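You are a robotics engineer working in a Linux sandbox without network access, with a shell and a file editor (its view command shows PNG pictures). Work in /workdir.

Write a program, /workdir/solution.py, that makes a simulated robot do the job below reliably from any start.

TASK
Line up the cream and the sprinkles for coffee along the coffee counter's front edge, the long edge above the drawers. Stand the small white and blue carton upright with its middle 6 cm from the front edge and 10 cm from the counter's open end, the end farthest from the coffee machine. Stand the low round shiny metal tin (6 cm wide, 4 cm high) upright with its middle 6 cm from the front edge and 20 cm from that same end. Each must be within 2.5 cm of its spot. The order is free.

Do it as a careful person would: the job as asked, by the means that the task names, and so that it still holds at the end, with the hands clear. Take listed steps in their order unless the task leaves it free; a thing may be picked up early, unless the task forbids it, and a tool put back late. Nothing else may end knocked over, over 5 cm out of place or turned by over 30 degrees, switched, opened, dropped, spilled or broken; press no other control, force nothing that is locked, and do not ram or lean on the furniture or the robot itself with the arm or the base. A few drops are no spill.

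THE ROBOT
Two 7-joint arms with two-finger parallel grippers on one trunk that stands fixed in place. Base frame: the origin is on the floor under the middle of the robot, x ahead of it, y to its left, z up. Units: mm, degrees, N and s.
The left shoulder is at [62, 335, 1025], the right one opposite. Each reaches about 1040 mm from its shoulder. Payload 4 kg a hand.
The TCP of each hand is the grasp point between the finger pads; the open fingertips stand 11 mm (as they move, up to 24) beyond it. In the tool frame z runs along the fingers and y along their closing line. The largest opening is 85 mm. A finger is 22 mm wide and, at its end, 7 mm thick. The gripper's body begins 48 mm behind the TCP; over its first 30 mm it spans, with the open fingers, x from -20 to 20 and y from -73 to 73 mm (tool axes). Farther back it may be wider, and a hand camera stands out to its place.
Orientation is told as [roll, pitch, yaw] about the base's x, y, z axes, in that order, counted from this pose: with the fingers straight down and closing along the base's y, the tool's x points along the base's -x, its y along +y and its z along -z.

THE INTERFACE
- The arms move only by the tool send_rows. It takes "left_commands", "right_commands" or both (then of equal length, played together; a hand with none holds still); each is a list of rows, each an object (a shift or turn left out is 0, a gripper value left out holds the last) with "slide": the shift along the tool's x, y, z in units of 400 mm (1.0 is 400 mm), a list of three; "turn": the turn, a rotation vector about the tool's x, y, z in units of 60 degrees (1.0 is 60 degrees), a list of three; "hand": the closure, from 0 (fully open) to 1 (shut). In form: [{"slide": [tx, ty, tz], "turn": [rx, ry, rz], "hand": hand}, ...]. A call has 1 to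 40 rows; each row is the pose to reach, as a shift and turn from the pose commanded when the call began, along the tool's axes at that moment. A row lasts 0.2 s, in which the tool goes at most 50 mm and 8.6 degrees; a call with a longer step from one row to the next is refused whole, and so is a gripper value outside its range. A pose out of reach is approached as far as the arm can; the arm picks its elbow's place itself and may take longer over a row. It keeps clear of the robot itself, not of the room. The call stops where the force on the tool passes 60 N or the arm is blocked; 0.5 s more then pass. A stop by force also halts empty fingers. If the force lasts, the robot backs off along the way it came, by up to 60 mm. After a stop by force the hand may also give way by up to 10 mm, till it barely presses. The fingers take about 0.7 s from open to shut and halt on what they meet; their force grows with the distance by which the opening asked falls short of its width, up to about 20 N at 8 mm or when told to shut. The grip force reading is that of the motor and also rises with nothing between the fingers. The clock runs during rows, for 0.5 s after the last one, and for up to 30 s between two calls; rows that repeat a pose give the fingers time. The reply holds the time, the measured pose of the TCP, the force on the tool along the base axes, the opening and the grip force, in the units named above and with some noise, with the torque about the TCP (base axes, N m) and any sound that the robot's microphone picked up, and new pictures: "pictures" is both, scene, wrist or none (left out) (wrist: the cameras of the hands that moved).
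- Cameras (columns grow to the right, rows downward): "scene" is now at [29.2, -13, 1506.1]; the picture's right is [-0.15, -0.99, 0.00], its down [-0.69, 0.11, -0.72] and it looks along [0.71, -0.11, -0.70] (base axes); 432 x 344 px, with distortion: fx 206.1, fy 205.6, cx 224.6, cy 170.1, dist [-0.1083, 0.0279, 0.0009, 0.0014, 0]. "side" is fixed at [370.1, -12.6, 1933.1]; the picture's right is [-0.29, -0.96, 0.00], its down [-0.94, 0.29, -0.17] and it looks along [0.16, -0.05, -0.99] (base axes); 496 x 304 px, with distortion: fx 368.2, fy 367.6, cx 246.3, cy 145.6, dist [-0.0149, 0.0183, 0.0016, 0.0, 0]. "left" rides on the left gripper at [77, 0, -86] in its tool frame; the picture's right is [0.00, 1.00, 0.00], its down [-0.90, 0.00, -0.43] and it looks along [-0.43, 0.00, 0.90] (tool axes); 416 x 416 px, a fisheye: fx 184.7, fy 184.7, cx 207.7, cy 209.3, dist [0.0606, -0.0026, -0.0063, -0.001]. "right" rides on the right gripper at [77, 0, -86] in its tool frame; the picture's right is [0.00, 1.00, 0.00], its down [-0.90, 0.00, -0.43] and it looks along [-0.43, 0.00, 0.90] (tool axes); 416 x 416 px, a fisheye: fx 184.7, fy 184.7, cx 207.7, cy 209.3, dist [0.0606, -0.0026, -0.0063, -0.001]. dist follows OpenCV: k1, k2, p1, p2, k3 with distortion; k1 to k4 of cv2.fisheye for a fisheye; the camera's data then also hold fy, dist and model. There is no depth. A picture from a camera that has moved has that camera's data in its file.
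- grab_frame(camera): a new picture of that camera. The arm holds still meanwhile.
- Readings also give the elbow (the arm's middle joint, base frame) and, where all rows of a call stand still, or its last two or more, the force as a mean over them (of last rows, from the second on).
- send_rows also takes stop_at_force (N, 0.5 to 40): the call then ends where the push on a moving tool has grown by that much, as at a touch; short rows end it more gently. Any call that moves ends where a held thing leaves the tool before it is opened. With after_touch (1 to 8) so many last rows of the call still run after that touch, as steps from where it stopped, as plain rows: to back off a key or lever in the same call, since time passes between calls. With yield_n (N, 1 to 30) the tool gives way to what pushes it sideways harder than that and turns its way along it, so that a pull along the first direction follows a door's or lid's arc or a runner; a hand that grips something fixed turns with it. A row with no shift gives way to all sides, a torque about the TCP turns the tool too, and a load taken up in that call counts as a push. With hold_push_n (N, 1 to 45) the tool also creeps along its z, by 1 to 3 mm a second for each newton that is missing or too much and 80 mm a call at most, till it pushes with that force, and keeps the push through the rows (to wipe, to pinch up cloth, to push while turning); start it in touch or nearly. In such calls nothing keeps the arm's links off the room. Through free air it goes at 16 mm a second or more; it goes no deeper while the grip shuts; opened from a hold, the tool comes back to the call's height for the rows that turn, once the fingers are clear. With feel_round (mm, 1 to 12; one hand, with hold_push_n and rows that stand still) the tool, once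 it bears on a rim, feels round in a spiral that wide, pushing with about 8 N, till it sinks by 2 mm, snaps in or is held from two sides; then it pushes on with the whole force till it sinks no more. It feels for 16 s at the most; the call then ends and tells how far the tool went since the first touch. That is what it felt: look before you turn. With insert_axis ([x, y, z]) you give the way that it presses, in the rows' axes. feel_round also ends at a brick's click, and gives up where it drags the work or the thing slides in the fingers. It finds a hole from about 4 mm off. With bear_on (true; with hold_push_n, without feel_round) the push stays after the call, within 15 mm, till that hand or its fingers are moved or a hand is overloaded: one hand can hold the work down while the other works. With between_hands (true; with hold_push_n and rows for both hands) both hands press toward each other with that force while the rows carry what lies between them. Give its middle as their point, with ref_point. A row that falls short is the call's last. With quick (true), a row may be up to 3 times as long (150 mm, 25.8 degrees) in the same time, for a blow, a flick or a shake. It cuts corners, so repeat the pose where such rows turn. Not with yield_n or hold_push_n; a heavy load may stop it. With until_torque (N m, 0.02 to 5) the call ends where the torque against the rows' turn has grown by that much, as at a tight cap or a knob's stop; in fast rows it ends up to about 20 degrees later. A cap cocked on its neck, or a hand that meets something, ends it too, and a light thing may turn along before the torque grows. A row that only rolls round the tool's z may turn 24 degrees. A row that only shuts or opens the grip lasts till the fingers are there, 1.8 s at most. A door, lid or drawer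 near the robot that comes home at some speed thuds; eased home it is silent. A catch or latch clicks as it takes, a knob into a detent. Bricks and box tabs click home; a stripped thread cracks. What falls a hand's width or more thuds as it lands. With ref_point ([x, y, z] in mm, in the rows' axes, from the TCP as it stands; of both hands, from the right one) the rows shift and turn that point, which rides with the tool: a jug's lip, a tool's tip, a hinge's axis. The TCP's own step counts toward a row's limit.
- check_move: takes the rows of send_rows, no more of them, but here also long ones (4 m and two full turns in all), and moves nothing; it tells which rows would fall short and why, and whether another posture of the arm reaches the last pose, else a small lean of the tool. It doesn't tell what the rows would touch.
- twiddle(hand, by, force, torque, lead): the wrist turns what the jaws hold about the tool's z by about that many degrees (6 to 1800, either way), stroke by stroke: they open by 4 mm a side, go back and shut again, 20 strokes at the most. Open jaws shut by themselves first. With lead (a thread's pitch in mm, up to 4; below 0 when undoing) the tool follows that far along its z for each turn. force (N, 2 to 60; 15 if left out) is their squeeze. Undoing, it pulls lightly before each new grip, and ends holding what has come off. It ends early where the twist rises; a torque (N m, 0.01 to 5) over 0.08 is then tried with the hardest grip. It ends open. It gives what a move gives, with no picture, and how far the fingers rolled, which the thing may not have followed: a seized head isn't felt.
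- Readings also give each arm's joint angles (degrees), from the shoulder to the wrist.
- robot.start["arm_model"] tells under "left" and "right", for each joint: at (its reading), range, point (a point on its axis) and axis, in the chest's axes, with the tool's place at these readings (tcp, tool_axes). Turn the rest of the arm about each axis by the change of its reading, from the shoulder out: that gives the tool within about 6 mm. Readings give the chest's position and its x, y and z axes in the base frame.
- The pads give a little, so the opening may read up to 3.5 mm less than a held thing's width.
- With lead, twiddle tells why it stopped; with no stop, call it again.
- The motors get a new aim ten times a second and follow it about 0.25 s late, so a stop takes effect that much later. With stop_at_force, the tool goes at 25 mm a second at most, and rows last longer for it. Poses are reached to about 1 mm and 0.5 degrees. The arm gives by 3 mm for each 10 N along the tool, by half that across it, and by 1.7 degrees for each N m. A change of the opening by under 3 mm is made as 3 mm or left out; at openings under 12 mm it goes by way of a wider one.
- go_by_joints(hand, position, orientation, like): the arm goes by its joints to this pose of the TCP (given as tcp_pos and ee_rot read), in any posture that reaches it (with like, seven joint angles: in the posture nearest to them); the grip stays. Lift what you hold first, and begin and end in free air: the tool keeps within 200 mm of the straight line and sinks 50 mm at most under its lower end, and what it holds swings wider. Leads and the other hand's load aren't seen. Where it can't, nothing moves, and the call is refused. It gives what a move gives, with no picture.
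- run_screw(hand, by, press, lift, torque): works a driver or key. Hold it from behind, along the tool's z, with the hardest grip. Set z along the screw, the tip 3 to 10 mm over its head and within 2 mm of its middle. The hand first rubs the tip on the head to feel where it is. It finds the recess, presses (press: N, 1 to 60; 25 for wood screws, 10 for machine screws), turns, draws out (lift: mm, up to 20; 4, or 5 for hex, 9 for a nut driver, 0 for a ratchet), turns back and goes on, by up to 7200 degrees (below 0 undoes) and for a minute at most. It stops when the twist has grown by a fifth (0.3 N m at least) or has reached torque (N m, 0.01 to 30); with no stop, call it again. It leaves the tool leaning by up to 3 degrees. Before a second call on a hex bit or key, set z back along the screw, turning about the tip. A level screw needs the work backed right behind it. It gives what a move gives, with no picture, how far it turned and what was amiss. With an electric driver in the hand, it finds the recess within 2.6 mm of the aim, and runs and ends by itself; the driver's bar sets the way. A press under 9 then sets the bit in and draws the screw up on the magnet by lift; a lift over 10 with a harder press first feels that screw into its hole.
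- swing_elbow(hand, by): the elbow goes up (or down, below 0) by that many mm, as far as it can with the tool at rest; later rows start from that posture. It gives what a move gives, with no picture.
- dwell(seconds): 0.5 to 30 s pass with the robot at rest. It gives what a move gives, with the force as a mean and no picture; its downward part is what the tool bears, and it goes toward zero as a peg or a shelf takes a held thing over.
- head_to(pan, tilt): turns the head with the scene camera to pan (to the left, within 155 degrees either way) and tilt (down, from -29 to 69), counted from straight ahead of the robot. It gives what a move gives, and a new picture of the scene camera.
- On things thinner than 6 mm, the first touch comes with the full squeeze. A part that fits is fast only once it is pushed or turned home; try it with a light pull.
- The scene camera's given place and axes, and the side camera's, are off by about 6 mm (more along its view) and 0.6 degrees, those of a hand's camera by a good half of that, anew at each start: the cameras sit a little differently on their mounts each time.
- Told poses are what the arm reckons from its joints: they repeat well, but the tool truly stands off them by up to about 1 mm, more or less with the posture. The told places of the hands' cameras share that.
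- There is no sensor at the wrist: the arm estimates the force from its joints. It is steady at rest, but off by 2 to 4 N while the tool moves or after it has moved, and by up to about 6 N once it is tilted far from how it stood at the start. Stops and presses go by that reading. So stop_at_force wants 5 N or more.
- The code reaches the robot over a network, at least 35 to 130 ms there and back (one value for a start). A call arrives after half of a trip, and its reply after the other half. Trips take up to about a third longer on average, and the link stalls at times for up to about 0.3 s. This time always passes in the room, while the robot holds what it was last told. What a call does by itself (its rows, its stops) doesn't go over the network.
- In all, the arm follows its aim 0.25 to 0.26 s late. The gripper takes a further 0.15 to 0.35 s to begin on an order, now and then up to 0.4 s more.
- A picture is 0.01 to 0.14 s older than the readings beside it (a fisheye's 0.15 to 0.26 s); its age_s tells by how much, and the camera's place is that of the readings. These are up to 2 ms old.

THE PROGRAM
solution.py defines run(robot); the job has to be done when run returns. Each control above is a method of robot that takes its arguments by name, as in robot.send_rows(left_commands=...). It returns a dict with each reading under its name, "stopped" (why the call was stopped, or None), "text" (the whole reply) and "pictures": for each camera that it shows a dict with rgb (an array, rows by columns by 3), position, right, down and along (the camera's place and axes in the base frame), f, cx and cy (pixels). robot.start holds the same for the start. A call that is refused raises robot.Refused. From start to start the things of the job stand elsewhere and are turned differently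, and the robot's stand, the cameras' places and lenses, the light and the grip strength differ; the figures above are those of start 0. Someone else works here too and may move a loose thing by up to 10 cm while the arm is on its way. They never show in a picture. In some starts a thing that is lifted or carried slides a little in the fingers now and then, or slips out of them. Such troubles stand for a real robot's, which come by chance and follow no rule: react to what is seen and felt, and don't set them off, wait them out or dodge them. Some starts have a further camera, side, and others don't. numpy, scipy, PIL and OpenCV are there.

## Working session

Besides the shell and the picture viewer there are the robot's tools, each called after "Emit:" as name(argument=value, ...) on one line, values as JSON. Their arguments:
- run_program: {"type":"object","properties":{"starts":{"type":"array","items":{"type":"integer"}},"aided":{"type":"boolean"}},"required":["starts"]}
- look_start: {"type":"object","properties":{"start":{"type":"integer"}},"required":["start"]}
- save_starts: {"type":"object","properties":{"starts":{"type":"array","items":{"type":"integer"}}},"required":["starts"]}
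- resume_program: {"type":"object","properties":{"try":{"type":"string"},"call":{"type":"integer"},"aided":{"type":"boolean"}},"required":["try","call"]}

Start 0 reads:
clock: 0.0
left_tcp_pos: [360.1, 108.4, 1193.8]
left_ee_rot: [0.1, 0.1, -0.1]
left_force: [0.0, 0.0, 0.0]
left_torque: [0.0, 0.0, 0.0]
left_width: 85.1
left_finger_force: 0.1
left_joint angles: [26.8, 9.5, -12.2, 69.2, 2.1, 101.7, 141.8]
left_elbow: [123.1, 304.0, 1439.9]
right_tcp_pos: [332.9, -175.8, 1210.9]
right_ee_rot: [0.0, 0.0, 0.0]
right_force: [0.0, 0.0, 0.0]
right_torque: [0.0, 0.0, 0.0]
right_width: 85.1
right_finger_force: 0.1
right_joint angles: [27.9, 1.2, -1.4, 75.0, 0.0, 103.8, 150.7]
right_elbow: [70.1, -331.0, 1444.9]
chest position: [-0.1, -0.1, 1024.9]
chest axes: [[1.0, 0.0, 0.0], [0.0, 1.0, 0.0], [0.0, 0.0, 1.0]]
head pan, tilt: [-8.7, 44.1]
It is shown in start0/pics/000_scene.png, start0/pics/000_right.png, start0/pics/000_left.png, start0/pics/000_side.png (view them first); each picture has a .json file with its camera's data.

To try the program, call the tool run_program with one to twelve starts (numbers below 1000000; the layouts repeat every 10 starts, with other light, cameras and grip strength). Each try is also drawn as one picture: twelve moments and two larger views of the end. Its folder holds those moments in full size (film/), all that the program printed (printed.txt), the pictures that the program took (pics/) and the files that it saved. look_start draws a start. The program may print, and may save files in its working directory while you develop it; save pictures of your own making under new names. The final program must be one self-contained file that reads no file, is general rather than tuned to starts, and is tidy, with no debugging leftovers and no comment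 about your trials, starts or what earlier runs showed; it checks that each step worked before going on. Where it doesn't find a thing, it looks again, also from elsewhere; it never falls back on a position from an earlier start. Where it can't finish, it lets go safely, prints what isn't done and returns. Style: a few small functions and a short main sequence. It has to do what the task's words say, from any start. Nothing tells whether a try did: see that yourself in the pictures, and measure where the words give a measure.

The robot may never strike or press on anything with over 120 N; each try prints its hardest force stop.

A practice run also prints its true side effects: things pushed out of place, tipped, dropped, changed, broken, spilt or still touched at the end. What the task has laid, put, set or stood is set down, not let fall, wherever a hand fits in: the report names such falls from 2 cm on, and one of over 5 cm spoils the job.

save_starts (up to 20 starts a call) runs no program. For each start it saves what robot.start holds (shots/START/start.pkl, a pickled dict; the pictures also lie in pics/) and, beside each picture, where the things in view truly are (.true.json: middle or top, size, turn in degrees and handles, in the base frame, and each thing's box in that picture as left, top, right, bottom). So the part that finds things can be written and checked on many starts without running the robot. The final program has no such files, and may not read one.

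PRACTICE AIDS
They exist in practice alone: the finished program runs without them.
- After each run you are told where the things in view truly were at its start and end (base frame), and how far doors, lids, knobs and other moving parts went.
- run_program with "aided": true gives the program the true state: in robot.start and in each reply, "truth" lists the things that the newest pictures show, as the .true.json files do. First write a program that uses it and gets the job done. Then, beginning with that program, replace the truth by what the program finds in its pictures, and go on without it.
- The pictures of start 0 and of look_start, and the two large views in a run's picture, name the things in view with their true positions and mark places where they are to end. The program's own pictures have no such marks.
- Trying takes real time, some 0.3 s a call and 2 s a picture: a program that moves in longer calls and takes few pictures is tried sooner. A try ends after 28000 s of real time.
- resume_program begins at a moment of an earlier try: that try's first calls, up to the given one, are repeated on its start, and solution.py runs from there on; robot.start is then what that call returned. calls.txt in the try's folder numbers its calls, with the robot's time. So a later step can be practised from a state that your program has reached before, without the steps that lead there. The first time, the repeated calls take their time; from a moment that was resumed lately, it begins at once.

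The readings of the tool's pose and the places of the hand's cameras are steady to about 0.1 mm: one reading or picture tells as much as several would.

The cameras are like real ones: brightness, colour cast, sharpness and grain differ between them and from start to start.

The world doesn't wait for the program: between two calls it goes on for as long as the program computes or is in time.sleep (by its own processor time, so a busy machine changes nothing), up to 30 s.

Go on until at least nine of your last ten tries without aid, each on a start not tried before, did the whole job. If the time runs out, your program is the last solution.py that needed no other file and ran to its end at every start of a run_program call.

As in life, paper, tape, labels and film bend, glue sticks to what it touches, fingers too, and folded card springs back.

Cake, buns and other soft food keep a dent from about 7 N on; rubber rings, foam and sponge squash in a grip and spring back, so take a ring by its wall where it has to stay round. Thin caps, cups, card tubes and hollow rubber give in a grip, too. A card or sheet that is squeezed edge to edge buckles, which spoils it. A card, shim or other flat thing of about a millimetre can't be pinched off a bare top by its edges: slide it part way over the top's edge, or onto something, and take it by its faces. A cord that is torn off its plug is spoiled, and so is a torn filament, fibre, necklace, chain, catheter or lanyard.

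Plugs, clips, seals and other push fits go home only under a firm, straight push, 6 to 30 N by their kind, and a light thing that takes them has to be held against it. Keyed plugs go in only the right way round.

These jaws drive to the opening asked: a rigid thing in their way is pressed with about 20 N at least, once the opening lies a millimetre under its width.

```bash
cd /workdir && ls -laR . | head -60 && cat start0/pics/*.json
```

```text
.:
total 16
drwxr-xr-x  4 agent agent 4096 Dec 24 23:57 .
drwxr-xr-x 22 root  root  4096 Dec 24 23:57 ..
drwxr-xr-x  2 agent agent 4096 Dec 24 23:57 pics
drwxr-xr-x  3 agent agent 4096 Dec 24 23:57 start0

./pics:
total 8
drwxr-xr-x 2 agent agent 4096 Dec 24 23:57 .
drwxr-xr-x 4 agent agent 4096 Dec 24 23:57 ..

./start0:
total 12
drwxr-xr-x 3 agent agent 4096 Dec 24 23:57 .
drwxr-xr-x 4 agent agent 4096 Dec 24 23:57 ..
drwxr-xr-x 2 agent agent 4096 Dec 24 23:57 pics

./start0/pics:
total 1000
drwxr-xr-x 2 agent agent   4096 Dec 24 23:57 .
drwxr-xr-x 3 agent agent   4096 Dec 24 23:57 ..
-rw-r--r-- 1 agent agent    269 Jan  1  1970 000_left.json
-rw-r--r-- 1 agent agent 252837 Jan  1  1970 000_left.png
-rw-r--r-- 1 agent agent    267 Jan  1  1970 000_right.json
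-rw-r--r-- 1 agent agent 237785 Jan  1  1970 000_right.png
-rw-r--r-- 1 agent agent    274 Jan  1  1970 000_scene.json
-rw-r--r-- 1 agent agent 244282 Jan  1  1970 000_scene.png
-rw-r--r-- 1 agent agent    270 Jan  1  1970 000_side.json
-rw-r--r-- 1 agent agent 254708 Jan  1  1970 000_side.png
{"position": [283.7, 108.8, 1280.1], "right": [0.0027, 1.0, 0.0037], "down": [0.9035, -0.004, 0.4284], "along": [0.4284, 0.0022, -0.9035], "f": 184.7, "cx": 207.7, "cy": 209.3, "fy": 184.7, "dist": [0.0606, -0.0026, -0.0063, -0.001], "model": "fisheye", "age_s": 0.189}{"position": [255.2, -175.2, 1296.9], "right": [0.0005, 1.0, 0.0017], "down": [0.9029, -0.0012, 0.43], "along": [0.43, 0.0013, -0.9029], "f": 184.7, "cx": 207.7, "cy": 209.3, "fy": 184.7, "dist": [0.0606, -0.0026, -0.0063, -0.001], "model": "fisheye", "age_s": 0.177}{"position": [29.2, -13.0, 1506.1], "right": [-0.1514, -0.9885, 0.0], "down": [-0.6874, 0.1053, -0.7186], "along": [0.7103, -0.1088, -0.6954], "f": 206.1, "cx": 224.6, "cy": 170.1, "fy": 205.6, "dist": [-0.1083, 0.0279, 0.0009, 0.0014, 0], "model": "radial", "age_s": 0.044}{"position": [370.1, -12.6, 1933.1], "right": [-0.294, -0.9558, 0.0], "down": [-0.9416, 0.2897, -0.172], "along": [0.1644, -0.0506, -0.9851], "f": 368.2, "cx": 246.3, "cy": 145.6, "fy": 367.6, "dist": [-0.0149, 0.0183, 0.0016, 0.0, 0], "model": "radial", "age_s": 0.086}
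```

View /workdir/start0/pics/000_scene.png

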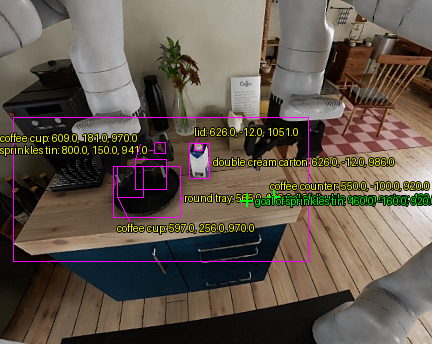

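View /workdir/start0/pics/000_side.png

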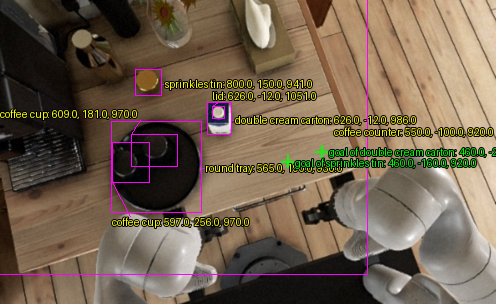

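View /workdir/start0/pics/000_left.png

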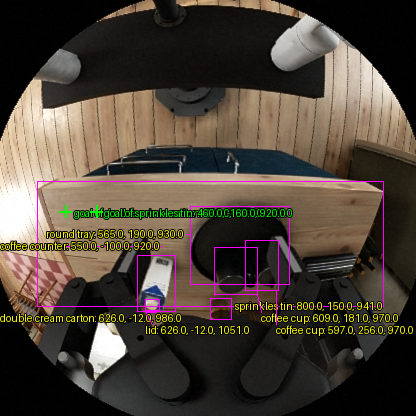

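View /workdir/start0/pics/000_right.png

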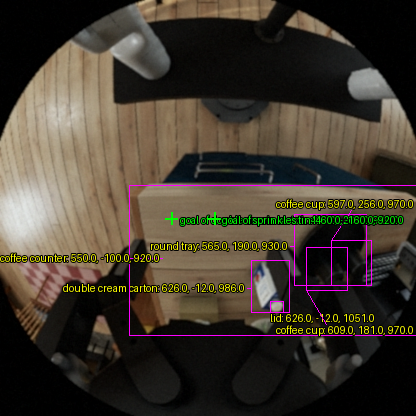

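Emit:
save_starts(starts=[0,1,2,3,4,5,6,7,8,9,10,11,12,13,14,15,16,17,18,19])

```text
shots/0: start.pkl, pics/000_scene.true.json, pics/000_right.true.json, pics/000_left.true.json, pics/000_side.true.json
shots/1: start.pkl, pics/000_scene.true.json, pics/000_right.true.json, pics/000_left.true.json, pics/000_side.true.json
shots/2: start.pkl, pics/000_scene.true.json, pics/000_right.true.json, pics/000_left.true.json, pics/000_side.true.json
shots/3: start.pkl, pics/000_scene.true.json, pics/000_right.true.json, pics/000_left.true.json, pics/000_side.true.json
shots/4: start.pkl, pics/000_scene.true.json, pics/000_right.true.json, pics/000_left.true.json, pics/000_side.true.json
shots/5: start.pkl, pics/000_scene.true.json, pics/000_right.true.json, pics/000_left.true.json, pics/000_side.true.json
shots/6: start.pkl, pics/000_scene.true.json, pics/000_right.true.json, pics/000_left.true.json, pics/000_side.true.json
shots/7: start.pkl, pics/000_scene.true.json, pics/000_right.true.json, pics/000_left.true.json, pics/000_side.true.json
shots/8: start.pkl, pics/000_scene.true.json, pics/000_right.true.json, pics/000_left.true.json, pics/000_side.true.json
shots/9: start.pkl, pics/000_scene.true.json, pics/000_right.true.json, pics/000_left.true.json, pics/000_side.true.json
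shots/10: start.pkl, pics/000_scene.true.json, pics/000_right.true.json, pics/000_left.true.json, pics/000_side.true.json
shots/11: start.pkl, pics/000_scene.true.json, pics/000_right.true.json, pics/000_left.true.json, pics/000_side.true.json
shots/12: start.pkl, pics/000_scene.true.json, pics/000_right.true.json, pics/000_left.true.json, pics/000_side.true.json
shots/13: start.pkl, pics/000_scene.true.json, pics/000_right.true.json, pics/000_left.true.json, pics/000_side.true.json
shots/14: start.pkl, pics/000_scene.true.json, pics/000_right.true.json, pics/000_left.true.json, pics/000_side.true.json
shots/15: start.pkl, pics/000_scene.true.json, pics/000_right.true.json, pics/000_left.true.json, pics/000_side.true.json
shots/16: start.pkl, pics/000_scene.true.json, pics/000_right.true.json, pics/000_left.true.json, pics/000_side.true.json
shots/17: start.pkl, pics/000_scene.true.json, pics/000_right.true.json, pics/000_left.true.json, pics/000_side.true.json
shots/18: start.pkl, pics/000_scene.true.json, pics/000_right.true.json, pics/000_left.true.json, pics/000_side.true.json
shots/19: start.pkl, pics/000_scene.true.json, pics/000_right.true.json, pics/000_left.true.json, pics/000_side.true.json
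```

```bash
cd /workdir && ls shots/0 shots/0/pics; cat shots/0/pics/000_scene.true.json; echo; python3 -c "
import pickle
s=pickle.load(open('shots/0/start.pkl','rb'))
for k,v in s.items():
    if k=='pictures':
        for c,p in v.items():
            print(c,{a:(b if a!='rgb' else b.shape) for a,b in p.items()})
    else: print(k,repr(v))
"; nproc; python3 -c "import cv2,scipy,numpy;print(cv2.__version__,scipy.__version__,numpy.__version__)"; pip list 2>/dev/null
```

```text
shots/0:
pics
start.pkl

shots/0/pics:
000_left.json
000_left.png
000_left.true.json
000_right.json
000_right.png
000_right.true.json
000_scene.json
000_scene.png
000_scene.true.json
000_side.json
000_side.png
000_side.true.json
{"time_s": 0.0, "things": [{"name": "double cream carton", "centre": [626.0, -12.0, 986.0], "size": [57.0, 57.0, 133.0], "yaw": -17.0, "tilt": 0, "foot_top_z": [920.0, 1053.0], "box": [189, 143, 209, 178]}, {"name": "coffee counter", "top": [550.0, -100.0, 920.0], "size": [260.0, 400.0], "yaw": 0.0, "box": [13, 117, 308, 261]}, {"name": "sprinkles tin", "centre": [800.0, 150.0, 941.0], "size": [62.0, 62.0, 42.0], "yaw": 0.0, "tilt": 0, "foot_top_z": [920.0, 962.0], "box": [154, 142, 165, 153]}, {"name": "lid", "centre": [626.0, -12.0, 1051.0], "size": [27.0, 27.0, 11.0], "yaw": -17.0, "tilt": 0, "foot_top_z": [1045.0, 1056.0], "box": [194, 143, 202, 150]}, {"name": "coffee cup", "centre": [609.0, 181.0, 970.0], "size": [117.0, 78.0, 90.0], "yaw": 60.0, "tilt": 180, "foot_top_z": [925.0, 1015.0], "handles": [[635.0, 226.0, 964.0]], "box": [135, 159, 166, 189]}, {"name": "coffee cup", "centre": [597.0, 256.0, 970.0], "size": [117.0, 78.0, 90.0], "yaw": 20.0, "tilt": 180, "foot_top_z": [925.0, 1015.0], "handles": [[645.0, 273.0, 964.0]], "box": [117, 166, 143, 197]}, {"name":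 "round tray", "centre": [565.0, 190.0, 930.0], "size": [244.0, 244.0, 20.0], "yaw": 0.0, "tilt": 0, "foot_top_z": [920.0, 940.0], "box": [113, 166, 180, 217]}]}
stopped None
text 'clock: 0.0\nleft_tcp_pos: [360.1, 108.4, 1193.8]\nleft_ee_rot: [0.1, 0.1, -0.1]\nleft_force: [0.0, 0.0, 0.0]\nleft_torque: [0.0, 0.0, 0.0]\nleft_width: 85.1\nleft_finger_force: 0.1\nleft_joint angles: [26.8, 9.5, -12.2, 69.2, 2.1, 101.7, 141.8]\nleft_elbow: [123.1, 304.0, 1439.9]\nright_tcp_pos: [332.9, -175.8, 1210.9]\nright_ee_rot: [0.0, 0.0, 0.0]\nright_force: [0.0, 0.0, 0.0]\nright_torque: [0.0, 0.0, 0.0]\nright_width: 85.1\nright_finger_force: 0.1\nright_joint angles: [27.9, 1.2, -1.4, 75.0, 0.0, 103.8, 150.7]\nright_elbow: [70.1, -331.0, 1444.9]\nchest position: [-0.1, -0.1, 1024.9]\nchest axes: [[1.0, 0.0, 0.0], [0.0, 1.0, 0.0], [0.0, 0.0, 1.0]]\nhead pan, tilt: [-8.7, 44.1]'
clock 0.0
left_tcp_pos [360.1, 108.4, 1193.8]
left_ee_rot [0.1, 0.1, -0.1]
left_force [0.0, 0.0, 0.0]
left_torque [0.0, 0.0, 0.0]
left_width 85.1
left_finger_force 0.1
left_joint angles [26.8, 9.5, -12.2, 69.2, 2.1, 101.7, 141.8]
left_elbow [123.1, 304.0, 1439.9]
right_tcp_pos [332.9, -175.8, 1210.9]
right_ee_rot [0.0, 0.0, 0.0]
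right_force [0.0, 0.0, 0.0]
right_torque [0.0, 0.0, 0.0]
right_width 85.1
right_finger_force 0.1
right_joint angles [27.9, 1.2, -1.4, 75.0, 0.0, 103.8, 150.7]
right_elbow [70.1, -331.0, 1444.9]
chest position [-0.1, -0.1, 1024.9]
chest axes [[1.0, 0.0, 0.0], [0.0, 1.0, 0.0], [0.0, 0.0, 1.0]]
head pan, tilt [-8.7, 44.1]
scene {'position': array([  29.2,  -13. , 1506.1]), 'right': array([-0.1514, -0.9885,  0.    ]), 'down': array([-0.6874,  0.1053, -0.7186]), 'along': array([ 0.7103, -0.1088, -0.6954]), 'f': 206.1, 'cx': 224.6, 'cy': 170.1, 'fy': 205.6, 'dist': array([-0.1083,  0.0279,  0.0009,  0.0014,  0.    ]), 'model': 'radial', 'age_s': 0.044, 'rgb': (344, 432, 3)}
right {'position': array([ 255.2, -175.2, 1296.9]), 'right': array([5.0e-04, 1.0e+00, 1.7e-03]), 'down': array([ 0.9029, -0.0012,  0.43  ]), 'along': array([ 0.43  ,  0.0013, -0.9029]), 'f': 184.7, 'cx': 207.7, 'cy': 209.3, 'fy': 184.7, 'dist': array([ 0.0606, -0.0026, -0.0063, -0.001 ]), 'model': 'fisheye', 'age_s': 0.177, 'rgb': (416, 416, 3)}
left {'position': array([ 283.7,  108.8, 1280.1]), 'right': array([0.0027, 1.    , 0.0037]), 'down': array([ 0.9035, -0.004 ,  0.4284]), 'along': array([ 0.4284,  0.0022, -0.9035]), 'f': 184.7, 'cx': 207.7, 'cy': 209.3, 'fy': 184.7, 'dist': array([ 0.0606, -0.0026, -0.0063, -0.001 ]), 'model': 'fisheye', 'age_s': 0.189, 'rgb': (416, 416, 3)}
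side {'position': array([ 370.1,  -12.6, 1933.1]), 'right': array([-0.294 , -0.9558,  0.    ]), 'down': array([-0.9416,  0.2897, -0.172 ]), 'along': array([ 0.1644, -0.0506, -0.9851]), 'f': 368.2, 'cx': 246.3, 'cy': 145.6, 'fy': 367.6, 'dist': array([-0.0149,  0.0183,  0.0016,  0.    ,  0.    ]), 'model': 'radial', 'age_s': 0.086, 'rgb': (304, 496, 3)}
arm_model {'left': {'at': [26.75, 9.5, -12.18, 69.16, 2.07, 101.68, 141.77], 'range': [[-175.0, 175.0], [-126.0, 126.0], [-175.0, 175.0], [2.0, 145.0], [-175.0, 175.0], [-117.0, 117.0], [-175.0, 175.0]], 'point': [[60.0, 330.0, -128.4], [62.4, 334.8, 0.0], [96.3, 324.9, 207.5], [123.3, 304.3, 415.2], [279.4, 172.6, 457.2], [360.7, 108.0, 478.4], [360.3, 108.2, 310.9]], 'axis': [[0.0, 0.0, -1.0], [0.4502, 0.8929, 0.0], [0.1473, -0.0743, 0.9863], [0.6258, 0.7792, -0.0348], [0.7682, -0.6081, 0.2002], [0.6206, 0.7842, 0.0005], [-0.0015, 0.0018, -1.0]], 'slides': [False, False, False, False, False, False, False], 'tcp': [360.1, 108.4, 168.9], 'tool_axes': [[-1.0, 0.0022, 0.0015], [0.0022, 1.0, 0.0018], [-0.0015, 0.0018, -1.0]]}, 'right': {'at': [27.92, 1.15, -1.39, 75.05, 0.04, 103.81, 150.7], 'range': [[-175.0, 175.0], [-126.0, 126.0], [-175.0, 175.0], [2.0, 145.0], [-175.0, 175.0], [-117.0, 117.0], [-175.0, 175.0]], 'point': [[60.0, -330.0, -128.4], [62.5, -334.7, 0.0], [69.2, -338.4, 210.3], [69.9, -330.9, 420.7], [243.2, -226.2, 470.4], [332.9, -175.8, 495.7], [332.8, -175.6, 328.2]], 'axis': [[0.0, 0.0, 1.0], [-0.4683, 0.8836, 0.0], [-0.0178, -0.0094, -0.9998], [-0.4895, 0.872, 0.0005], [-0.8469, -0.4753, -0.2386], [-0.4893, 0.8721, -0.0002], [-0.0001, 0.0002, 1.0]], 'slides': [False, False, False, False, False, False, False], 'tcp': [332.8, -175.7, 186.2], 'tool_axes': [[-1.0, 0.0, -0.0001], [0.0, 1.0, -0.0002], [0.0001,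 -0.0002, -1.0]]}}
2
4.12.0 1.16.1 2.3.5
```

```bash
cd /workdir && mkdir -p dev && cat > dev/ov.py <<'E'
import pickle,json,glob,numpy as np,cv2
for s in range(20):
    st=pickle.load(open(f'shots/{s}/start.pkl','rb'))
    th={}
    for f in glob.glob(f'shots/{s}/pics/*.true.json'):
        for t in json.load(open(f))['things']:
            th[(t['name'],tuple(t.get('centre',t.get('top'))))]=t
    print('==',s,list(st['pictures']),st['left_tcp_pos'],st['right_tcp_pos'],st['head pan, tilt'],st['chest position'],st['pictures']['scene']['position'],st['pictures']['scene']['rgb'].shape,st['pictures']['scene']['f'], st['pictures']['left']['f'])
    for k,t in sorted(th.items()):
        if k[0]=='lid': continue
        print('   ',k,t['size'],t['yaw'],t.get('foot_top_z'))
E
python3 dev/ov.py
```

```text
== 0 ['scene', 'right', 'left', 'side'] [360.1, 108.4, 1193.8] [332.9, -175.8, 1210.9] [-8.7, 44.1] [-0.1, -0.1, 1024.9] [  29.2  -13.  1506.1] (344, 432, 3) 206.1 184.7
    ('coffee counter', (550.0, -100.0, 920.0)) [260.0, 400.0] 0.0 None
    ('coffee cup', (597.0, 256.0, 970.0)) [117.0, 78.0, 90.0] 20.0 [925.0, 1015.0]
    ('coffee cup', (609.0, 181.0, 970.0)) [117.0, 78.0, 90.0] 60.0 [925.0, 1015.0]
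    ('double cream carton', (626.0, -12.0, 986.0)) [57.0, 57.0, 133.0] -17.0 [920.0, 1053.0]
    ('round tray', (565.0, 190.0, 930.0)) [244.0, 244.0, 20.0] 0.0 [920.0, 940.0]
    ('sprinkles tin', (800.0, 150.0, 941.0)) [62.0, 62.0, 42.0] 0.0 [920.0, 962.0]
== 1 ['scene', 'right', 'left', 'side'] [425.5, 174.5, 1120.7] [320.6, -196.5, 1224.1] [11.0, 43.4] [-0.0, -0.3, 1024.7] [  29.2   16.5 1507. ] (344, 432, 3) 202.4 184.7
    ('coffee counter', (600.0, -50.0, 920.0)) [260.0, 400.0] 0.0 None
    ('coffee cup', (647.0, 306.0, 970.0)) [117.0, 78.0, 90.0] 20.0 [925.0, 1015.0]
    ('coffee cup', (659.0, 231.0, 970.0)) [117.0, 78.0, 90.0] 60.0 [925.0, 1015.0]Traceback (most recent call last):
  File "/workdir/dev/ov.py", line 11, in <module>
    print('   ',k,t['size'],t['yaw'],t.get('foot_top_z'))
                  ~^^^^^^^^
KeyError: 'size'
```

```bash
cd /workdir && cat > dev/mont.py <<'E'
import pickle,numpy as np,cv2
for name,rng in (('a',range(0,6)),('b',range(6,12))):
    ims=[]
    for s in rng:
        st=pickle.load(open(f'shots/{s}/start.pkl','rb'))
        im=st['pictures']['scene']['rgb'][:,:,::-1]
        im=cv2.resize(im,(648,516),interpolation=cv2.INTER_CUBIC)
        cv2.putText(im,str(s),(10,30),0,1,(0,255,255),2)
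        ims.append(im)
    cv2.imwrite(f'dev/m_{name}.png',np.vstack([np.hstack(ims[:3]),np.hstack(ims[3:])]))
E
python3 dev/mont.py
```

```text
(no output)
```

```bash
cd /workdir && sed -i "s/print('   ',k,t\['size'\],t\['yaw'\],t.get('foot_top_z'))/print('   ',k,t.get('size'),t.get('yaw'),t.get('foot_top_z'), '' if 'size' in t else t)/" dev/ov.py && python3 dev/ov.py
```

```text
== 0 ['scene', 'right', 'left', 'side'] [360.1, 108.4, 1193.8] [332.9, -175.8, 1210.9] [-8.7, 44.1] [-0.1, -0.1, 1024.9] [  29.2  -13.  1506.1] (344, 432, 3) 206.1 184.7
    ('coffee counter', (550.0, -100.0, 920.0)) [260.0, 400.0] 0.0 None 
    ('coffee cup', (597.0, 256.0, 970.0)) [117.0, 78.0, 90.0] 20.0 [925.0, 1015.0] 
    ('coffee cup', (609.0, 181.0, 970.0)) [117.0, 78.0, 90.0] 60.0 [925.0, 1015.0] 
    ('double cream carton', (626.0, -12.0, 986.0)) [57.0, 57.0, 133.0] -17.0 [920.0, 1053.0] 
    ('round tray', (565.0, 190.0, 930.0)) [244.0, 244.0, 20.0] 0.0 [920.0, 940.0] 
    ('sprinkles tin', (800.0, 150.0, 941.0)) [62.0, 62.0, 42.0] 0.0 [920.0, 962.0] 
== 1 ['scene', 'right', 'left', 'side'] [425.5, 174.5, 1120.7] [320.6, -196.5, 1224.1] [11.0, 43.4] [-0.0, -0.3, 1024.7] [  29.2   16.5 1507. ] (344, 432, 3) 202.4 184.7
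    ('coffee counter', (600.0, -50.0, 920.0)) [260.0, 400.0] 0.0 None 
    ('coffee cup', (647.0, 306.0, 970.0)) [117.0, 78.0, 90.0] 20.0 [925.0, 1015.0] 
    ('coffee cup', (659.0, 231.0, 970.0)) [117.0, 78.0, 90.0] 60.0 [925.0, 1015.0] 
    ('coffee machine long key', (726.0, 483.0, 1182.0)) None None None {'name': 'coffee machine long key', 'centre': [726.0, 483.0, 1182.0], 'handles': [[722.0, 483.0, 1182.0]], 'moves': 'slides', 'axis': [1.0, 0.0, 0.0], 'now': -0.0, 'shut_open': [0.0, 3.0]}
    ('double cream carton', (687.0, -58.0, 986.0)) [57.0, 57.0, 133.0] 32.0 [920.0, 1053.0] 
    ('round tray', (615.0, 240.0, 930.0)) [244.0, 244.0, 20.0] 0.0 [920.0, 940.0] 
    ('sprinkles tin', (850.0, 200.0, 941.0)) [62.0, 62.0, 42.0] 0.0 [920.0, 962.0] 
== 2 ['scene', 'right', 'left', 'side'] [344.4, 152.1, 1162.5] [416.7, -194.0, 1146.4] [2.8, 50.8] [0.1, -0.1, 1024.7] [  23.9    3.9 1496.3] (344, 432, 3) 213.9 184.7
    ('coffee counter', (500.0, 0.0, 920.0)) [260.0, 400.0] 0.0 None 
    ('coffee cup', (547.0, 356.0, 970.0)) [117.0, 78.0, 90.0] 20.0 [925.0, 1015.0] 
    ('coffee cup', (559.0, 281.0, 970.0)) [117.0, 78.0, 90.0] 60.0 [925.0, 1015.0] 
    ('double cream carton', (629.0, 61.0, 986.0)) [57.0, 57.0, 133.0] 85.0 [920.0, 1053.0] 
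    ('round tray', (515.0, 290.0, 930.0)) [244.0, 244.0, 20.0] 0.0 [920.0, 940.0] 
    ('sprinkles tin', (750.0, 250.0, 941.0)) [62.0, 62.0, 42.0] 0.0 [920.0, 962.0] 
    ('tissue box', (805.0, -100.0, 952.0)) [230.0, 118.0, 65.0] 2.0 [920.0, 985.0] 
    ('tissue wad', (799.0, -86.0, 1005.0)) None None None {'name': 'tissue wad', 'centre': [799.0, -86.0, 1005.0], 'corners': [[734.0, -68.0, 1005.0], [728.0, -85.0, 999.0], [835.0, -129.0, 1001.0], [877.0, -80.0, 1006.0]], 'top_z': 1027.0}
== 3 ['scene', 'right', 'left', 'side'] [364.3, 92.7, 1157.5] [379.7, -259.3, 1165.5] [-2.8, 44.9] [0.1, 0.1, 1024.8] [  29.5   -4.2 1504.8] (344, 432, 3) 256.0 184.7
    ('coffee counter', (550.0, -100.0, 920.0)) [260.0, 400.0] 0.0 None 
    ('coffee cup', (597.0, 256.0, 970.0)) [117.0, 78.0, 90.0] 20.0 [925.0, 1015.0] 
    ('coffee cup', (609.0, 181.0, 970.0)) [117.0, 78.0, 90.0] 60.0 [925.0, 1015.0] 
    ('double cream carton', (618.0, -89.0, 986.0)) [57.0, 57.0, 133.0] 120.0 [920.0, 1053.0] 
    ('round tray', (565.0, 190.0, 930.0)) [244.0, 244.0, 20.0] 0.0 [920.0, 940.0] 
    ('sprinkles tin', (800.0, 150.0, 941.0)) [62.0, 62.0, 42.0] 0.0 [920.0, 962.0] 
== 4 ['scene', 'right', 'left', 'side'] [447.8, 104.5, 1121.0] [389.6, -244.6, 1186.5] [-14.1, 42.8] [0.1, -0.1, 1024.7] [  28.7  -21.2 1507.9] (344, 432, 3) 213.7 184.7
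    ('coffee counter', (600.0, -50.0, 920.0)) [260.0, 400.0] 0.0 None 
    ('coffee cup', (647.0, 306.0, 970.0)) [117.0, 78.0, 90.0] 20.0 [925.0, 1015.0] 
    ('coffee cup', (659.0, 231.0, 970.0)) [117.0, 78.0, 90.0] 60.0 [925.0, 1015.0] 
    ('double cream carton', (675.0, -70.0, 986.0)) [57.0, 57.0, 133.0] -175.0 [920.0, 1053.0] 
    ('round tray', (615.0, 240.0, 930.0)) [244.0, 244.0, 20.0] 0.0 [920.0, 940.0] 
    ('sprinkles tin', (850.0, 200.0, 941.0)) [62.0, 62.0, 42.0] 0.0 [920.0, 962.0] 
== 5 ['scene', 'right', 'left', 'side'] [429.1, 163.2, 1121.2] [343.9, -152.5, 1212.7] [-1.0, 52.6] [-0.1, 0.0, 1024.8] [ 2.2100e+01 -1.4000e+00  1.4937e+03] (344, 432, 3) 246.5 184.7
    ('coffee counter', (550.0, -50.0, 920.0)) [260.0, 400.0] 0.0 None 
    ('coffee cup', (597.0, 306.0, 970.0)) [117.0, 78.0, 90.0] 20.0 [925.0, 1015.0] 
    ('coffee cup', (609.0, 231.0, 970.0)) [117.0, 78.0, 90.0] 60.0 [925.0, 1015.0] 
    ('coffee machine long key', (676.0, 483.0, 1182.0)) None None None {'name': 'coffee machine long key', 'centre': [676.0, 483.0, 1182.0], 'handles': [[672.0, 483.0, 1182.0]], 'moves': 'slides', 'axis': [1.0, 0.0, 0.0], 'now': -0.0, 'shut_open': [0.0, 3.0]}
    ('double cream carton', (644.0, -82.0, 986.0)) [57.0, 57.0, 133.0] 177.0 [920.0, 1053.0] 
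    ('round tray', (565.0, 240.0, 930.0)) [244.0, 244.0, 20.0] 0.0 [920.0, 940.0] 
    ('sprinkles tin', (800.0, 200.0, 941.0)) [62.0, 62.0, 42.0] 0.0 [920.0, 962.0] 
== 6 ['scene', 'right', 'left', 'side'] [420.7, 185.1, 1121.0] [336.6, -168.4, 1173.5] [4.2, 49.7] [0.0, -0.0, 1025.0] [  24.8    6.  1497.8] (344, 432, 3) 226.2 184.7
    ('coffee counter', (600.0, -50.0, 920.0)) [260.0, 400.0] 0.0 None 
    ('coffee cup', (647.0, 306.0, 970.0)) [117.0, 78.0, 90.0] 20.0 [925.0, 1015.0] 
    ('coffee cup', (659.0, 231.0, 970.0)) [117.0, 78.0, 90.0] 60.0 [925.0, 1015.0] 
    ('coffee machine long key', (726.0, 483.0, 1182.0)) None None None {'name': 'coffee machine long key', 'centre': [726.0, 483.0, 1182.0], 'handles': [[722.0, 483.0, 1182.0]], 'moves': 'slides', 'axis': [1.0, 0.0, 0.0], 'now': -0.0, 'shut_open': [0.0, 3.0]}
    ('double cream carton', (731.0, -42.0, 986.0)) [57.0, 57.0, 133.0] -116.0 [920.0, 1053.0] 
    ('round tray', (615.0, 240.0, 930.0)) [244.0, 244.0, 20.0] 0.0 [920.0, 940.0] 
    ('sprinkles tin', (850.0, 200.0, 941.0)) [62.0, 62.0, 42.0] 0.0 [920.0, 962.0] 
== 7 ['scene', 'right', 'left', 'side'] [358.7, 113.8, 1181.4] [323.8, -191.0, 1212.4] [-0.3, 47.8] [-0.0, -0.0, 1024.9] [ 2.7000e+01 -5.0000e-01  1.5006e+03] (344, 432, 3) 236.8 184.7
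    ('coffee counter', (600.0, -100.0, 920.0)) [260.0, 400.0] 0.0 None 
    ('coffee cup', (647.0, 256.0, 970.0)) [117.0, 78.0, 90.0] 20.0 [925.0, 1015.0] 
    ('coffee cup', (659.0, 181.0, 970.0)) [117.0, 78.0, 90.0] 60.0 [925.0, 1015.0] 
    ('double cream carton', (691.0, -34.0, 986.0)) [57.0, 57.0, 133.0] 91.0 [920.0, 1053.0] 
    ('round tray', (615.0, 190.0, 930.0)) [244.0, 244.0, 20.0] 0.0 [920.0, 940.0] 
    ('sprinkles tin', (850.0, 150.0, 941.0)) [62.0, 62.0, 42.0] 0.0 [920.0, 962.0] 
== 8 ['scene', 'right', 'left', 'side'] [356.4, 119.2, 1196.5] [412.0, -204.0, 1120.5] [5.0, 51.0] [0.0, 0.1, 1024.9] [  23.5    6.9 1496.1] (344, 432, 3) 213.9 184.7
    ('coffee counter', (500.0, -100.0, 920.0)) [260.0, 400.0] 0.0 None 
    ('coffee cup', (547.0, 256.0, 970.0)) [117.0, 78.0, 90.0] 20.0 [925.0, 1015.0] 
    ('coffee cup', (559.0, 181.0, 970.0)) [117.0, 78.0, 90.0] 60.0 [925.0, 1015.0] 
    ('coffee machine long key', (626.0, 433.0, 1182.0)) None None None {'name': 'coffee machine long key', 'centre': [626.0, 433.0, 1182.0], 'handles': [[622.0, 433.0, 1182.0]], 'moves': 'slides', 'axis': [1.0, 0.0, 0.0], 'now': -0.0, 'shut_open': [0.0, 3.0]}
    ('cup unit top drawer', (589.0, -90.0, 761.0)) None None None {'name': 'cup unit top drawer', 'centre': [589.0, -90.0, 761.0], 'handles': [[339.0, -90.0, 740.0]], 'moves': 'slides', 'axis': [-1.0, 0.0, 0.0], 'now': 0.0, 'shut_open': [0.0, 450.0], 'box': [100, 144, 178, 160]}
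    ('double cream carton', (593.0, -52.0, 986.0)) [57.0, 57.0, 133.0] -82.0 [920.0, 1053.0] 
    ('round tray', (515.0, 190.0, 930.0)) [244.0, 244.0, 20.0] 0.0 [920.0, 940.0] 
    ('sprinkles tin', (750.0, 150.0, 941.0)) [62.0, 62.0, 42.0] 0.0 [920.0, 962.0] 
    ('tissue box', (805.0, -200.0, 952.0)) [230.0, 118.0, 65.0] 2.0 [920.0, 985.0] 
    ('tissue wad', (799.0, -186.0, 1005.0)) None None None {'name': 'tissue wad', 'centre': [799.0, -186.0, 1005.0], 'corners': [[734.0, -168.0, 1005.0], [728.0, -185.0, 999.0], [835.0, -229.0, 1001.0], [877.0, -180.0, 1006.0]], 'top_z': 1027.0}
== 9 ['scene', 'right', 'left', 'side'] [331.7, 177.2, 1203.2] [414.8, -198.4, 1121.4] [2.1, 48.9] [0.2, 0.1, 1024.7] [  25.8    2.9 1499. ] (344, 432, 3) 198.4 184.7
    ('coffee counter', (550.0, 0.0, 920.0)) [260.0, 400.0] 0.0 None 
    ('coffee cup', (597.0, 356.0, 970.0)) [117.0, 78.0, 90.0] 20.0 [925.0, 1015.0] 
    ('coffee cup', (609.0, 281.0, 970.0)) [117.0, 78.0, 90.0] 60.0 [925.0, 1015.0] 
    ('double cream carton', (620.0, 64.0, 986.0)) [57.0, 57.0, 133.0] 121.0 [920.0, 1053.0] 
    ('round tray', (565.0, 290.0, 930.0)) [244.0, 244.0, 20.0] 0.0 [920.0, 940.0] 
    ('sprinkles tin', (800.0, 250.0, 941.0)) [62.0, 62.0, 42.0] 0.0 [920.0, 962.0] 
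== 10 ['scene', 'right', 'left', 'side'] [362.0, 101.4, 1210.1] [400.4, -224.7, 1157.8] [-5.3, 46.3] [-0.0, -0.0, 1024.8] [  28.    -7.8 1502.8] (344, 432, 3) 245.6 184.7
    ('coffee counter', (550.0, -100.0, 920.0)) [260.0, 400.0] 0.0 None 
    ('coffee cup', (597.0, 256.0, 970.0)) [117.0, 78.0, 90.0] 20.0 [925.0, 1015.0] 
    ('coffee cup', (609.0, 181.0, 970.0)) [117.0, 78.0, 90.0] 60.0 [925.0, 1015.0] 
    ('double cream carton', (626.0, -12.0, 986.0)) [57.0, 57.0, 133.0] -17.0 [920.0, 1053.0] 
    ('round tray', (565.0, 190.0, 930.0)) [244.0, 244.0, 20.0] 0.0 [920.0, 940.0] 
    ('sprinkles tin', (800.0, 150.0, 941.0)) [62.0, 62.0, 42.0] 0.0 [920.0, 962.0] 
== 11 ['scene', 'right', 'left', 'side'] [352.5, 132.2, 1189.8] [398.5, -229.5, 1148.0] [3.0, 40.8] [0.1, 0.1, 1024.7] [  32.8    4.6 1511.1] (344, 432, 3) 220.4 184.7
    ('coffee counter', (600.0, -50.0, 920.0)) [260.0, 400.0] 0.0 None 
    ('coffee cup', (647.0, 306.0, 970.0)) [117.0, 78.0, 90.0] 20.0 [925.0, 1015.0] 
    ('coffee cup', (659.0, 231.0, 970.0)) [117.0, 78.0, 90.0] 60.0 [925.0, 1015.0] 
    ('double cream carton', (687.0, -58.0, 986.0)) [57.0, 57.0, 133.0] 32.0 [920.0, 1053.0] 
    ('round tray', (615.0, 240.0, 930.0)) [244.0, 244.0, 20.0] 0.0 [920.0, 940.0] 
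    ('sprinkles tin', (850.0, 200.0, 941.0)) [62.0, 62.0, 42.0] 0.0 [920.0, 962.0] 
== 12 ['scene', 'right', 'left', 'side'] [414.0, 200.3, 1120.9] [360.7, -108.1, 1185.2] [-1.3, 56.2] [-0.1, 0.1, 1025.0] [  18.1   -1.6 1489. ] (344, 432, 3) 218.1 184.7
    ('cocktail shaker', (815.0, 340.0, 1026.0)) [88.0, 88.0, 213.0] 0.0 [920.0, 1133.0] 
    ('cocktail shaker cap', (815.0, 340.0, 1122.0)) [46.0, 46.0, 27.0] 0.0 [1109.0, 1136.0] 
    ('coffee counter', (500.0, 0.0, 920.0)) [260.0, 400.0] 0.0 None 
    ('coffee cup', (547.0, 356.0, 970.0)) [117.0, 78.0, 90.0] 20.0 [925.0, 1015.0] 
    ('coffee cup', (559.0, 281.0, 970.0)) [117.0, 78.0, 90.0] 60.0 [925.0, 1015.0] 
    ('coffee machine long key', (626.0, 533.0, 1182.0)) None None None {'name': 'coffee machine long key', 'centre': [626.0, 533.0, 1182.0], 'handles': [[622.0, 533.0, 1182.0]], 'moves': 'slides', 'axis': [1.0, 0.0, 0.0], 'now': -0.0, 'shut_open': [0.0, 3.0], 'box': [390, 347, 400, 360]}
    ('cup unit top drawer', (589.0, 10.0, 761.0)) None None None {'name': 'cup unit top drawer', 'centre': [589.0, 10.0, 761.0], 'handles': [[339.0, 10.0, 740.0]], 'moves': 'slides', 'axis': [-1.0, 0.0, 0.0], 'now': 0.0, 'shut_open': [0.0, 450.0], 'box': [92, 127, 181, 143]}
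    ('double cream carton', (629.0, 61.0, 986.0)) [57.0, 57.0, 133.0] 85.0 [920.0, 1053.0] 
    ('round tray', (515.0, 290.0, 930.0)) [244.0, 244.0, 20.0] 0.0 [920.0, 940.0] 
    ('sprinkles tin', (750.0, 250.0, 941.0)) [62.0, 62.0, 42.0] 0.0 [920.0, 962.0] 
== 13 ['scene', 'right', 'left', 'side'] [355.2, 124.3, 1149.2] [399.8, -227.1, 1148.4] [-8.6, 50.6] [0.1, -0.0, 1024.7] [  23.2  -11.9 1496.6] (344, 432, 3) 251.6 184.7
    ('coffee counter', (550.0, -100.0, 920.0)) [260.0, 400.0] 0.0 None 
    ('coffee cup', (597.0, 256.0, 970.0)) [117.0, 78.0, 90.0] 20.0 [925.0, 1015.0] 
    ('coffee cup', (609.0, 181.0, 970.0)) [117.0, 78.0, 90.0] 60.0 [925.0, 1015.0] 
    ('coffee machine long key', (676.0, 433.0, 1182.0)) None None None {'name': 'coffee machine long key', 'centre': [676.0, 433.0, 1182.0], 'handles': [[672.0, 433.0, 1182.0]], 'moves': 'slides', 'axis': [1.0, 0.0, 0.0], 'now': -0.0, 'shut_open': [0.0, 3.0]}
    ('double cream carton', (618.0, -89.0, 986.0)) [57.0, 57.0, 133.0] 120.0 [920.0, 1053.0] 
    ('round tray', (565.0, 190.0, 930.0)) [244.0, 244.0, 20.0] 0.0 [920.0, 940.0] 
    ('sprinkles tin', (800.0, 150.0, 941.0)) [62.0, 62.0, 42.0] 0.0 [920.0, 962.0] 
== 14 ['scene', 'right', 'left', 'side'] [446.2, 111.0, 1120.9] [410.9, -207.2, 1120.9] [8.0, 44.4] [-0.1, 0.0, 1024.8] [  29.1   12.  1505.5] (344, 432, 3) 193.5 184.7
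    ('coffee counter', (600.0, -50.0, 920.0)) [260.0, 400.0] 0.0 None 
    ('coffee cup', (647.0, 306.0, 970.0)) [117.0, 78.0, 90.0] 20.0 [925.0, 1015.0] 
    ('coffee cup', (659.0, 231.0, 970.0)) [117.0, 78.0, 90.0] 60.0 [925.0, 1015.0] 
    ('double cream carton', (675.0, -70.0, 986.0)) [57.0, 57.0, 133.0] -175.0 [920.0, 1053.0] 
    ('round tray', (615.0, 240.0, 930.0)) [244.0, 244.0, 20.0] 0.0 [920.0, 940.0] 
    ('sprinkles tin', (850.0, 200.0, 941.0)) [62.0, 62.0, 42.0] 0.0 [920.0, 962.0] 
== 15 ['scene', 'right', 'left', 'side'] [349.9, 138.6, 1185.7] [411.6, -206.3, 1152.6] [-8.8, 48.0] [-0.1, -0.1, 1025.0] [  25.7  -12.6 1500.2] (344, 432, 3) 259.3 184.7
    ('coffee counter', (550.0, -50.0, 920.0)) [260.0, 400.0] 0.0 None 
    ('coffee cup', (597.0, 306.0, 970.0)) [117.0, 78.0, 90.0] 20.0 [925.0, 1015.0] 
    ('coffee cup', (609.0, 231.0, 970.0)) [117.0, 78.0, 90.0] 60.0 [925.0, 1015.0] 
    ('double cream carton', (644.0, -82.0, 986.0)) [57.0, 57.0, 133.0] 177.0 [920.0, 1053.0] 
    ('round tray', (565.0, 240.0, 930.0)) [244.0, 244.0, 20.0] 0.0 [920.0, 940.0] 
    ('sprinkles tin', (800.0, 200.0, 941.0)) [62.0, 62.0, 42.0] 0.0 [920.0, 962.0] 
== 16 ['scene', 'right', 'left', 'side'] [443.7, 119.5, 1121.1] [336.3, -168.6, 1216.3] [-5.4, 50.7] [-0.2, 0.2, 1024.7] [  23.7   -7.5 1496.5] (344, 432, 3) 226.7 184.7
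    ('coffee counter', (600.0, -50.0, 920.0)) [260.0, 400.0] 0.0 None 
    ('coffee cup', (647.0, 306.0, 970.0)) [117.0, 78.0, 90.0] 20.0 [925.0, 1015.0] 
    ('coffee cup', (659.0, 231.0, 970.0)) [117.0, 78.0, 90.0] 60.0 [925.0, 1015.0] 
    ('double cream carton', (731.0, -42.0, 986.0)) [57.0, 57.0, 133.0] -116.0 [920.0, 1053.0] 
    ('round tray', (615.0, 240.0, 930.0)) [244.0, 244.0, 20.0] 0.0 [920.0, 940.0] 
    ('sprinkles tin', (850.0, 200.0, 941.0)) [62.0, 62.0, 42.0] 0.0 [920.0, 962.0] 
== 17 ['scene', 'right', 'left', 'side'] [353.5, 127.8, 1204.2] [417.8, -192.0, 1120.8] [-1.8, 34.6] [-0.1, 0.1, 1024.9] [  37.1   -2.9 1521. ] (344, 432, 3) 221.7 184.7
    ('coffee counter', (600.0, -100.0, 920.0)) [260.0, 400.0] 0.0 None 
    ('coffee cup', (647.0, 256.0, 970.0)) [117.0, 78.0, 90.0] 20.0 [925.0, 1015.0] 
    ('coffee cup', (659.0, 181.0, 970.0)) [117.0, 78.0, 90.0] 60.0 [925.0, 1015.0] 
    ('double cream carton', (691.0, -34.0, 986.0)) [57.0, 57.0, 133.0] 91.0 [920.0, 1053.0] 
    ('round tray', (615.0, 190.0, 930.0)) [244.0, 244.0, 20.0] 0.0 [920.0, 940.0] 
    ('sprinkles tin', (850.0, 150.0, 941.0)) [62.0, 62.0, 42.0] 0.0 [920.0, 962.0] 
== 18 ['scene', 'right', 'left', 'side'] [359.4, 110.5, 1195.6] [389.7, -245.2, 1121.3] [-0.5, 42.7] [0.0, 0.2, 1024.8] [ 3.1400e+01 -8.0000e-01  1.5082e+03] (344, 432, 3) 253.6 184.7
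    ('coffee counter', (500.0, -100.0, 920.0)) [260.0, 400.0] 0.0 None 
    ('coffee cup', (547.0, 256.0, 970.0)) [117.0, 78.0, 90.0] 20.0 [925.0, 1015.0] 
    ('coffee cup', (559.0, 181.0, 970.0)) [117.0, 78.0, 90.0] 60.0 [925.0, 1015.0] 
    ('coffee machine long key', (626.0, 433.0, 1182.0)) None None None {'name': 'coffee machine long key', 'centre': [626.0, 433.0, 1182.0], 'handles': [[622.0, 433.0, 1182.0]], 'moves': 'slides', 'axis': [1.0, 0.0, 0.0], 'now': -0.0, 'shut_open': [0.0, 3.0]}
    ('cup unit top drawer', (589.0, -90.0, 761.0)) None None None {'name': 'cup unit top drawer', 'centre': [589.0, -90.0, 761.0], 'handles': [[339.0, -90.0, 740.0]], 'moves': 'slides', 'axis': [-1.0, 0.0, 0.0], 'now': 0.0, 'shut_open': [0.0, 450.0], 'box': [104, 144, 183, 160]}
    ('double cream carton', (593.0, -52.0, 986.0)) [57.0, 57.0, 133.0] -82.0 [920.0, 1053.0] 
    ('round tray', (515.0, 190.0, 930.0)) [244.0, 244.0, 20.0] 0.0 [920.0, 940.0] 
    ('sprinkles tin', (750.0, 150.0, 941.0)) [62.0, 62.0, 42.0] 0.0 [920.0, 962.0] 
    ('tissue wad', (799.0, -186.0, 1005.0)) None None None {'name': 'tissue wad', 'centre': [799.0, -186.0, 1005.0], 'corners': [[734.0, -168.0, 1005.0], [728.0, -185.0, 999.0], [835.0, -229.0, 1001.0], [877.0, -180.0, 1006.0]], 'top_z': 1027.0}
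== 19 ['scene', 'right', 'left', 'side'] [330.7, 179.2, 1215.7] [417.5, -193.6, 1121.0] [7.1, 49.9] [-0.1, 0.2, 1024.7] [  24.3   10.  1497.7] (344, 432, 3) 210.9 184.7
    ('coffee counter', (550.0, 0.0, 920.0)) [260.0, 400.0] 0.0 None 
    ('coffee cup', (597.0, 356.0, 970.0)) [117.0, 78.0, 90.0] 20.0 [925.0, 1015.0] 
    ('coffee cup', (609.0, 281.0, 970.0)) [117.0, 78.0, 90.0] 60.0 [925.0, 1015.0] 
    ('double cream carton', (620.0, 64.0, 986.0)) [57.0, 57.0, 133.0] 121.0 [920.0, 1053.0] 
    ('round tray', (565.0, 290.0, 930.0)) [244.0, 244.0, 20.0] 0.0 [920.0, 940.0] 
    ('sprinkles tin', (800.0, 250.0, 941.0)) [62.0, 62.0, 42.0] 0.0 [920.0, 962.0] 
```

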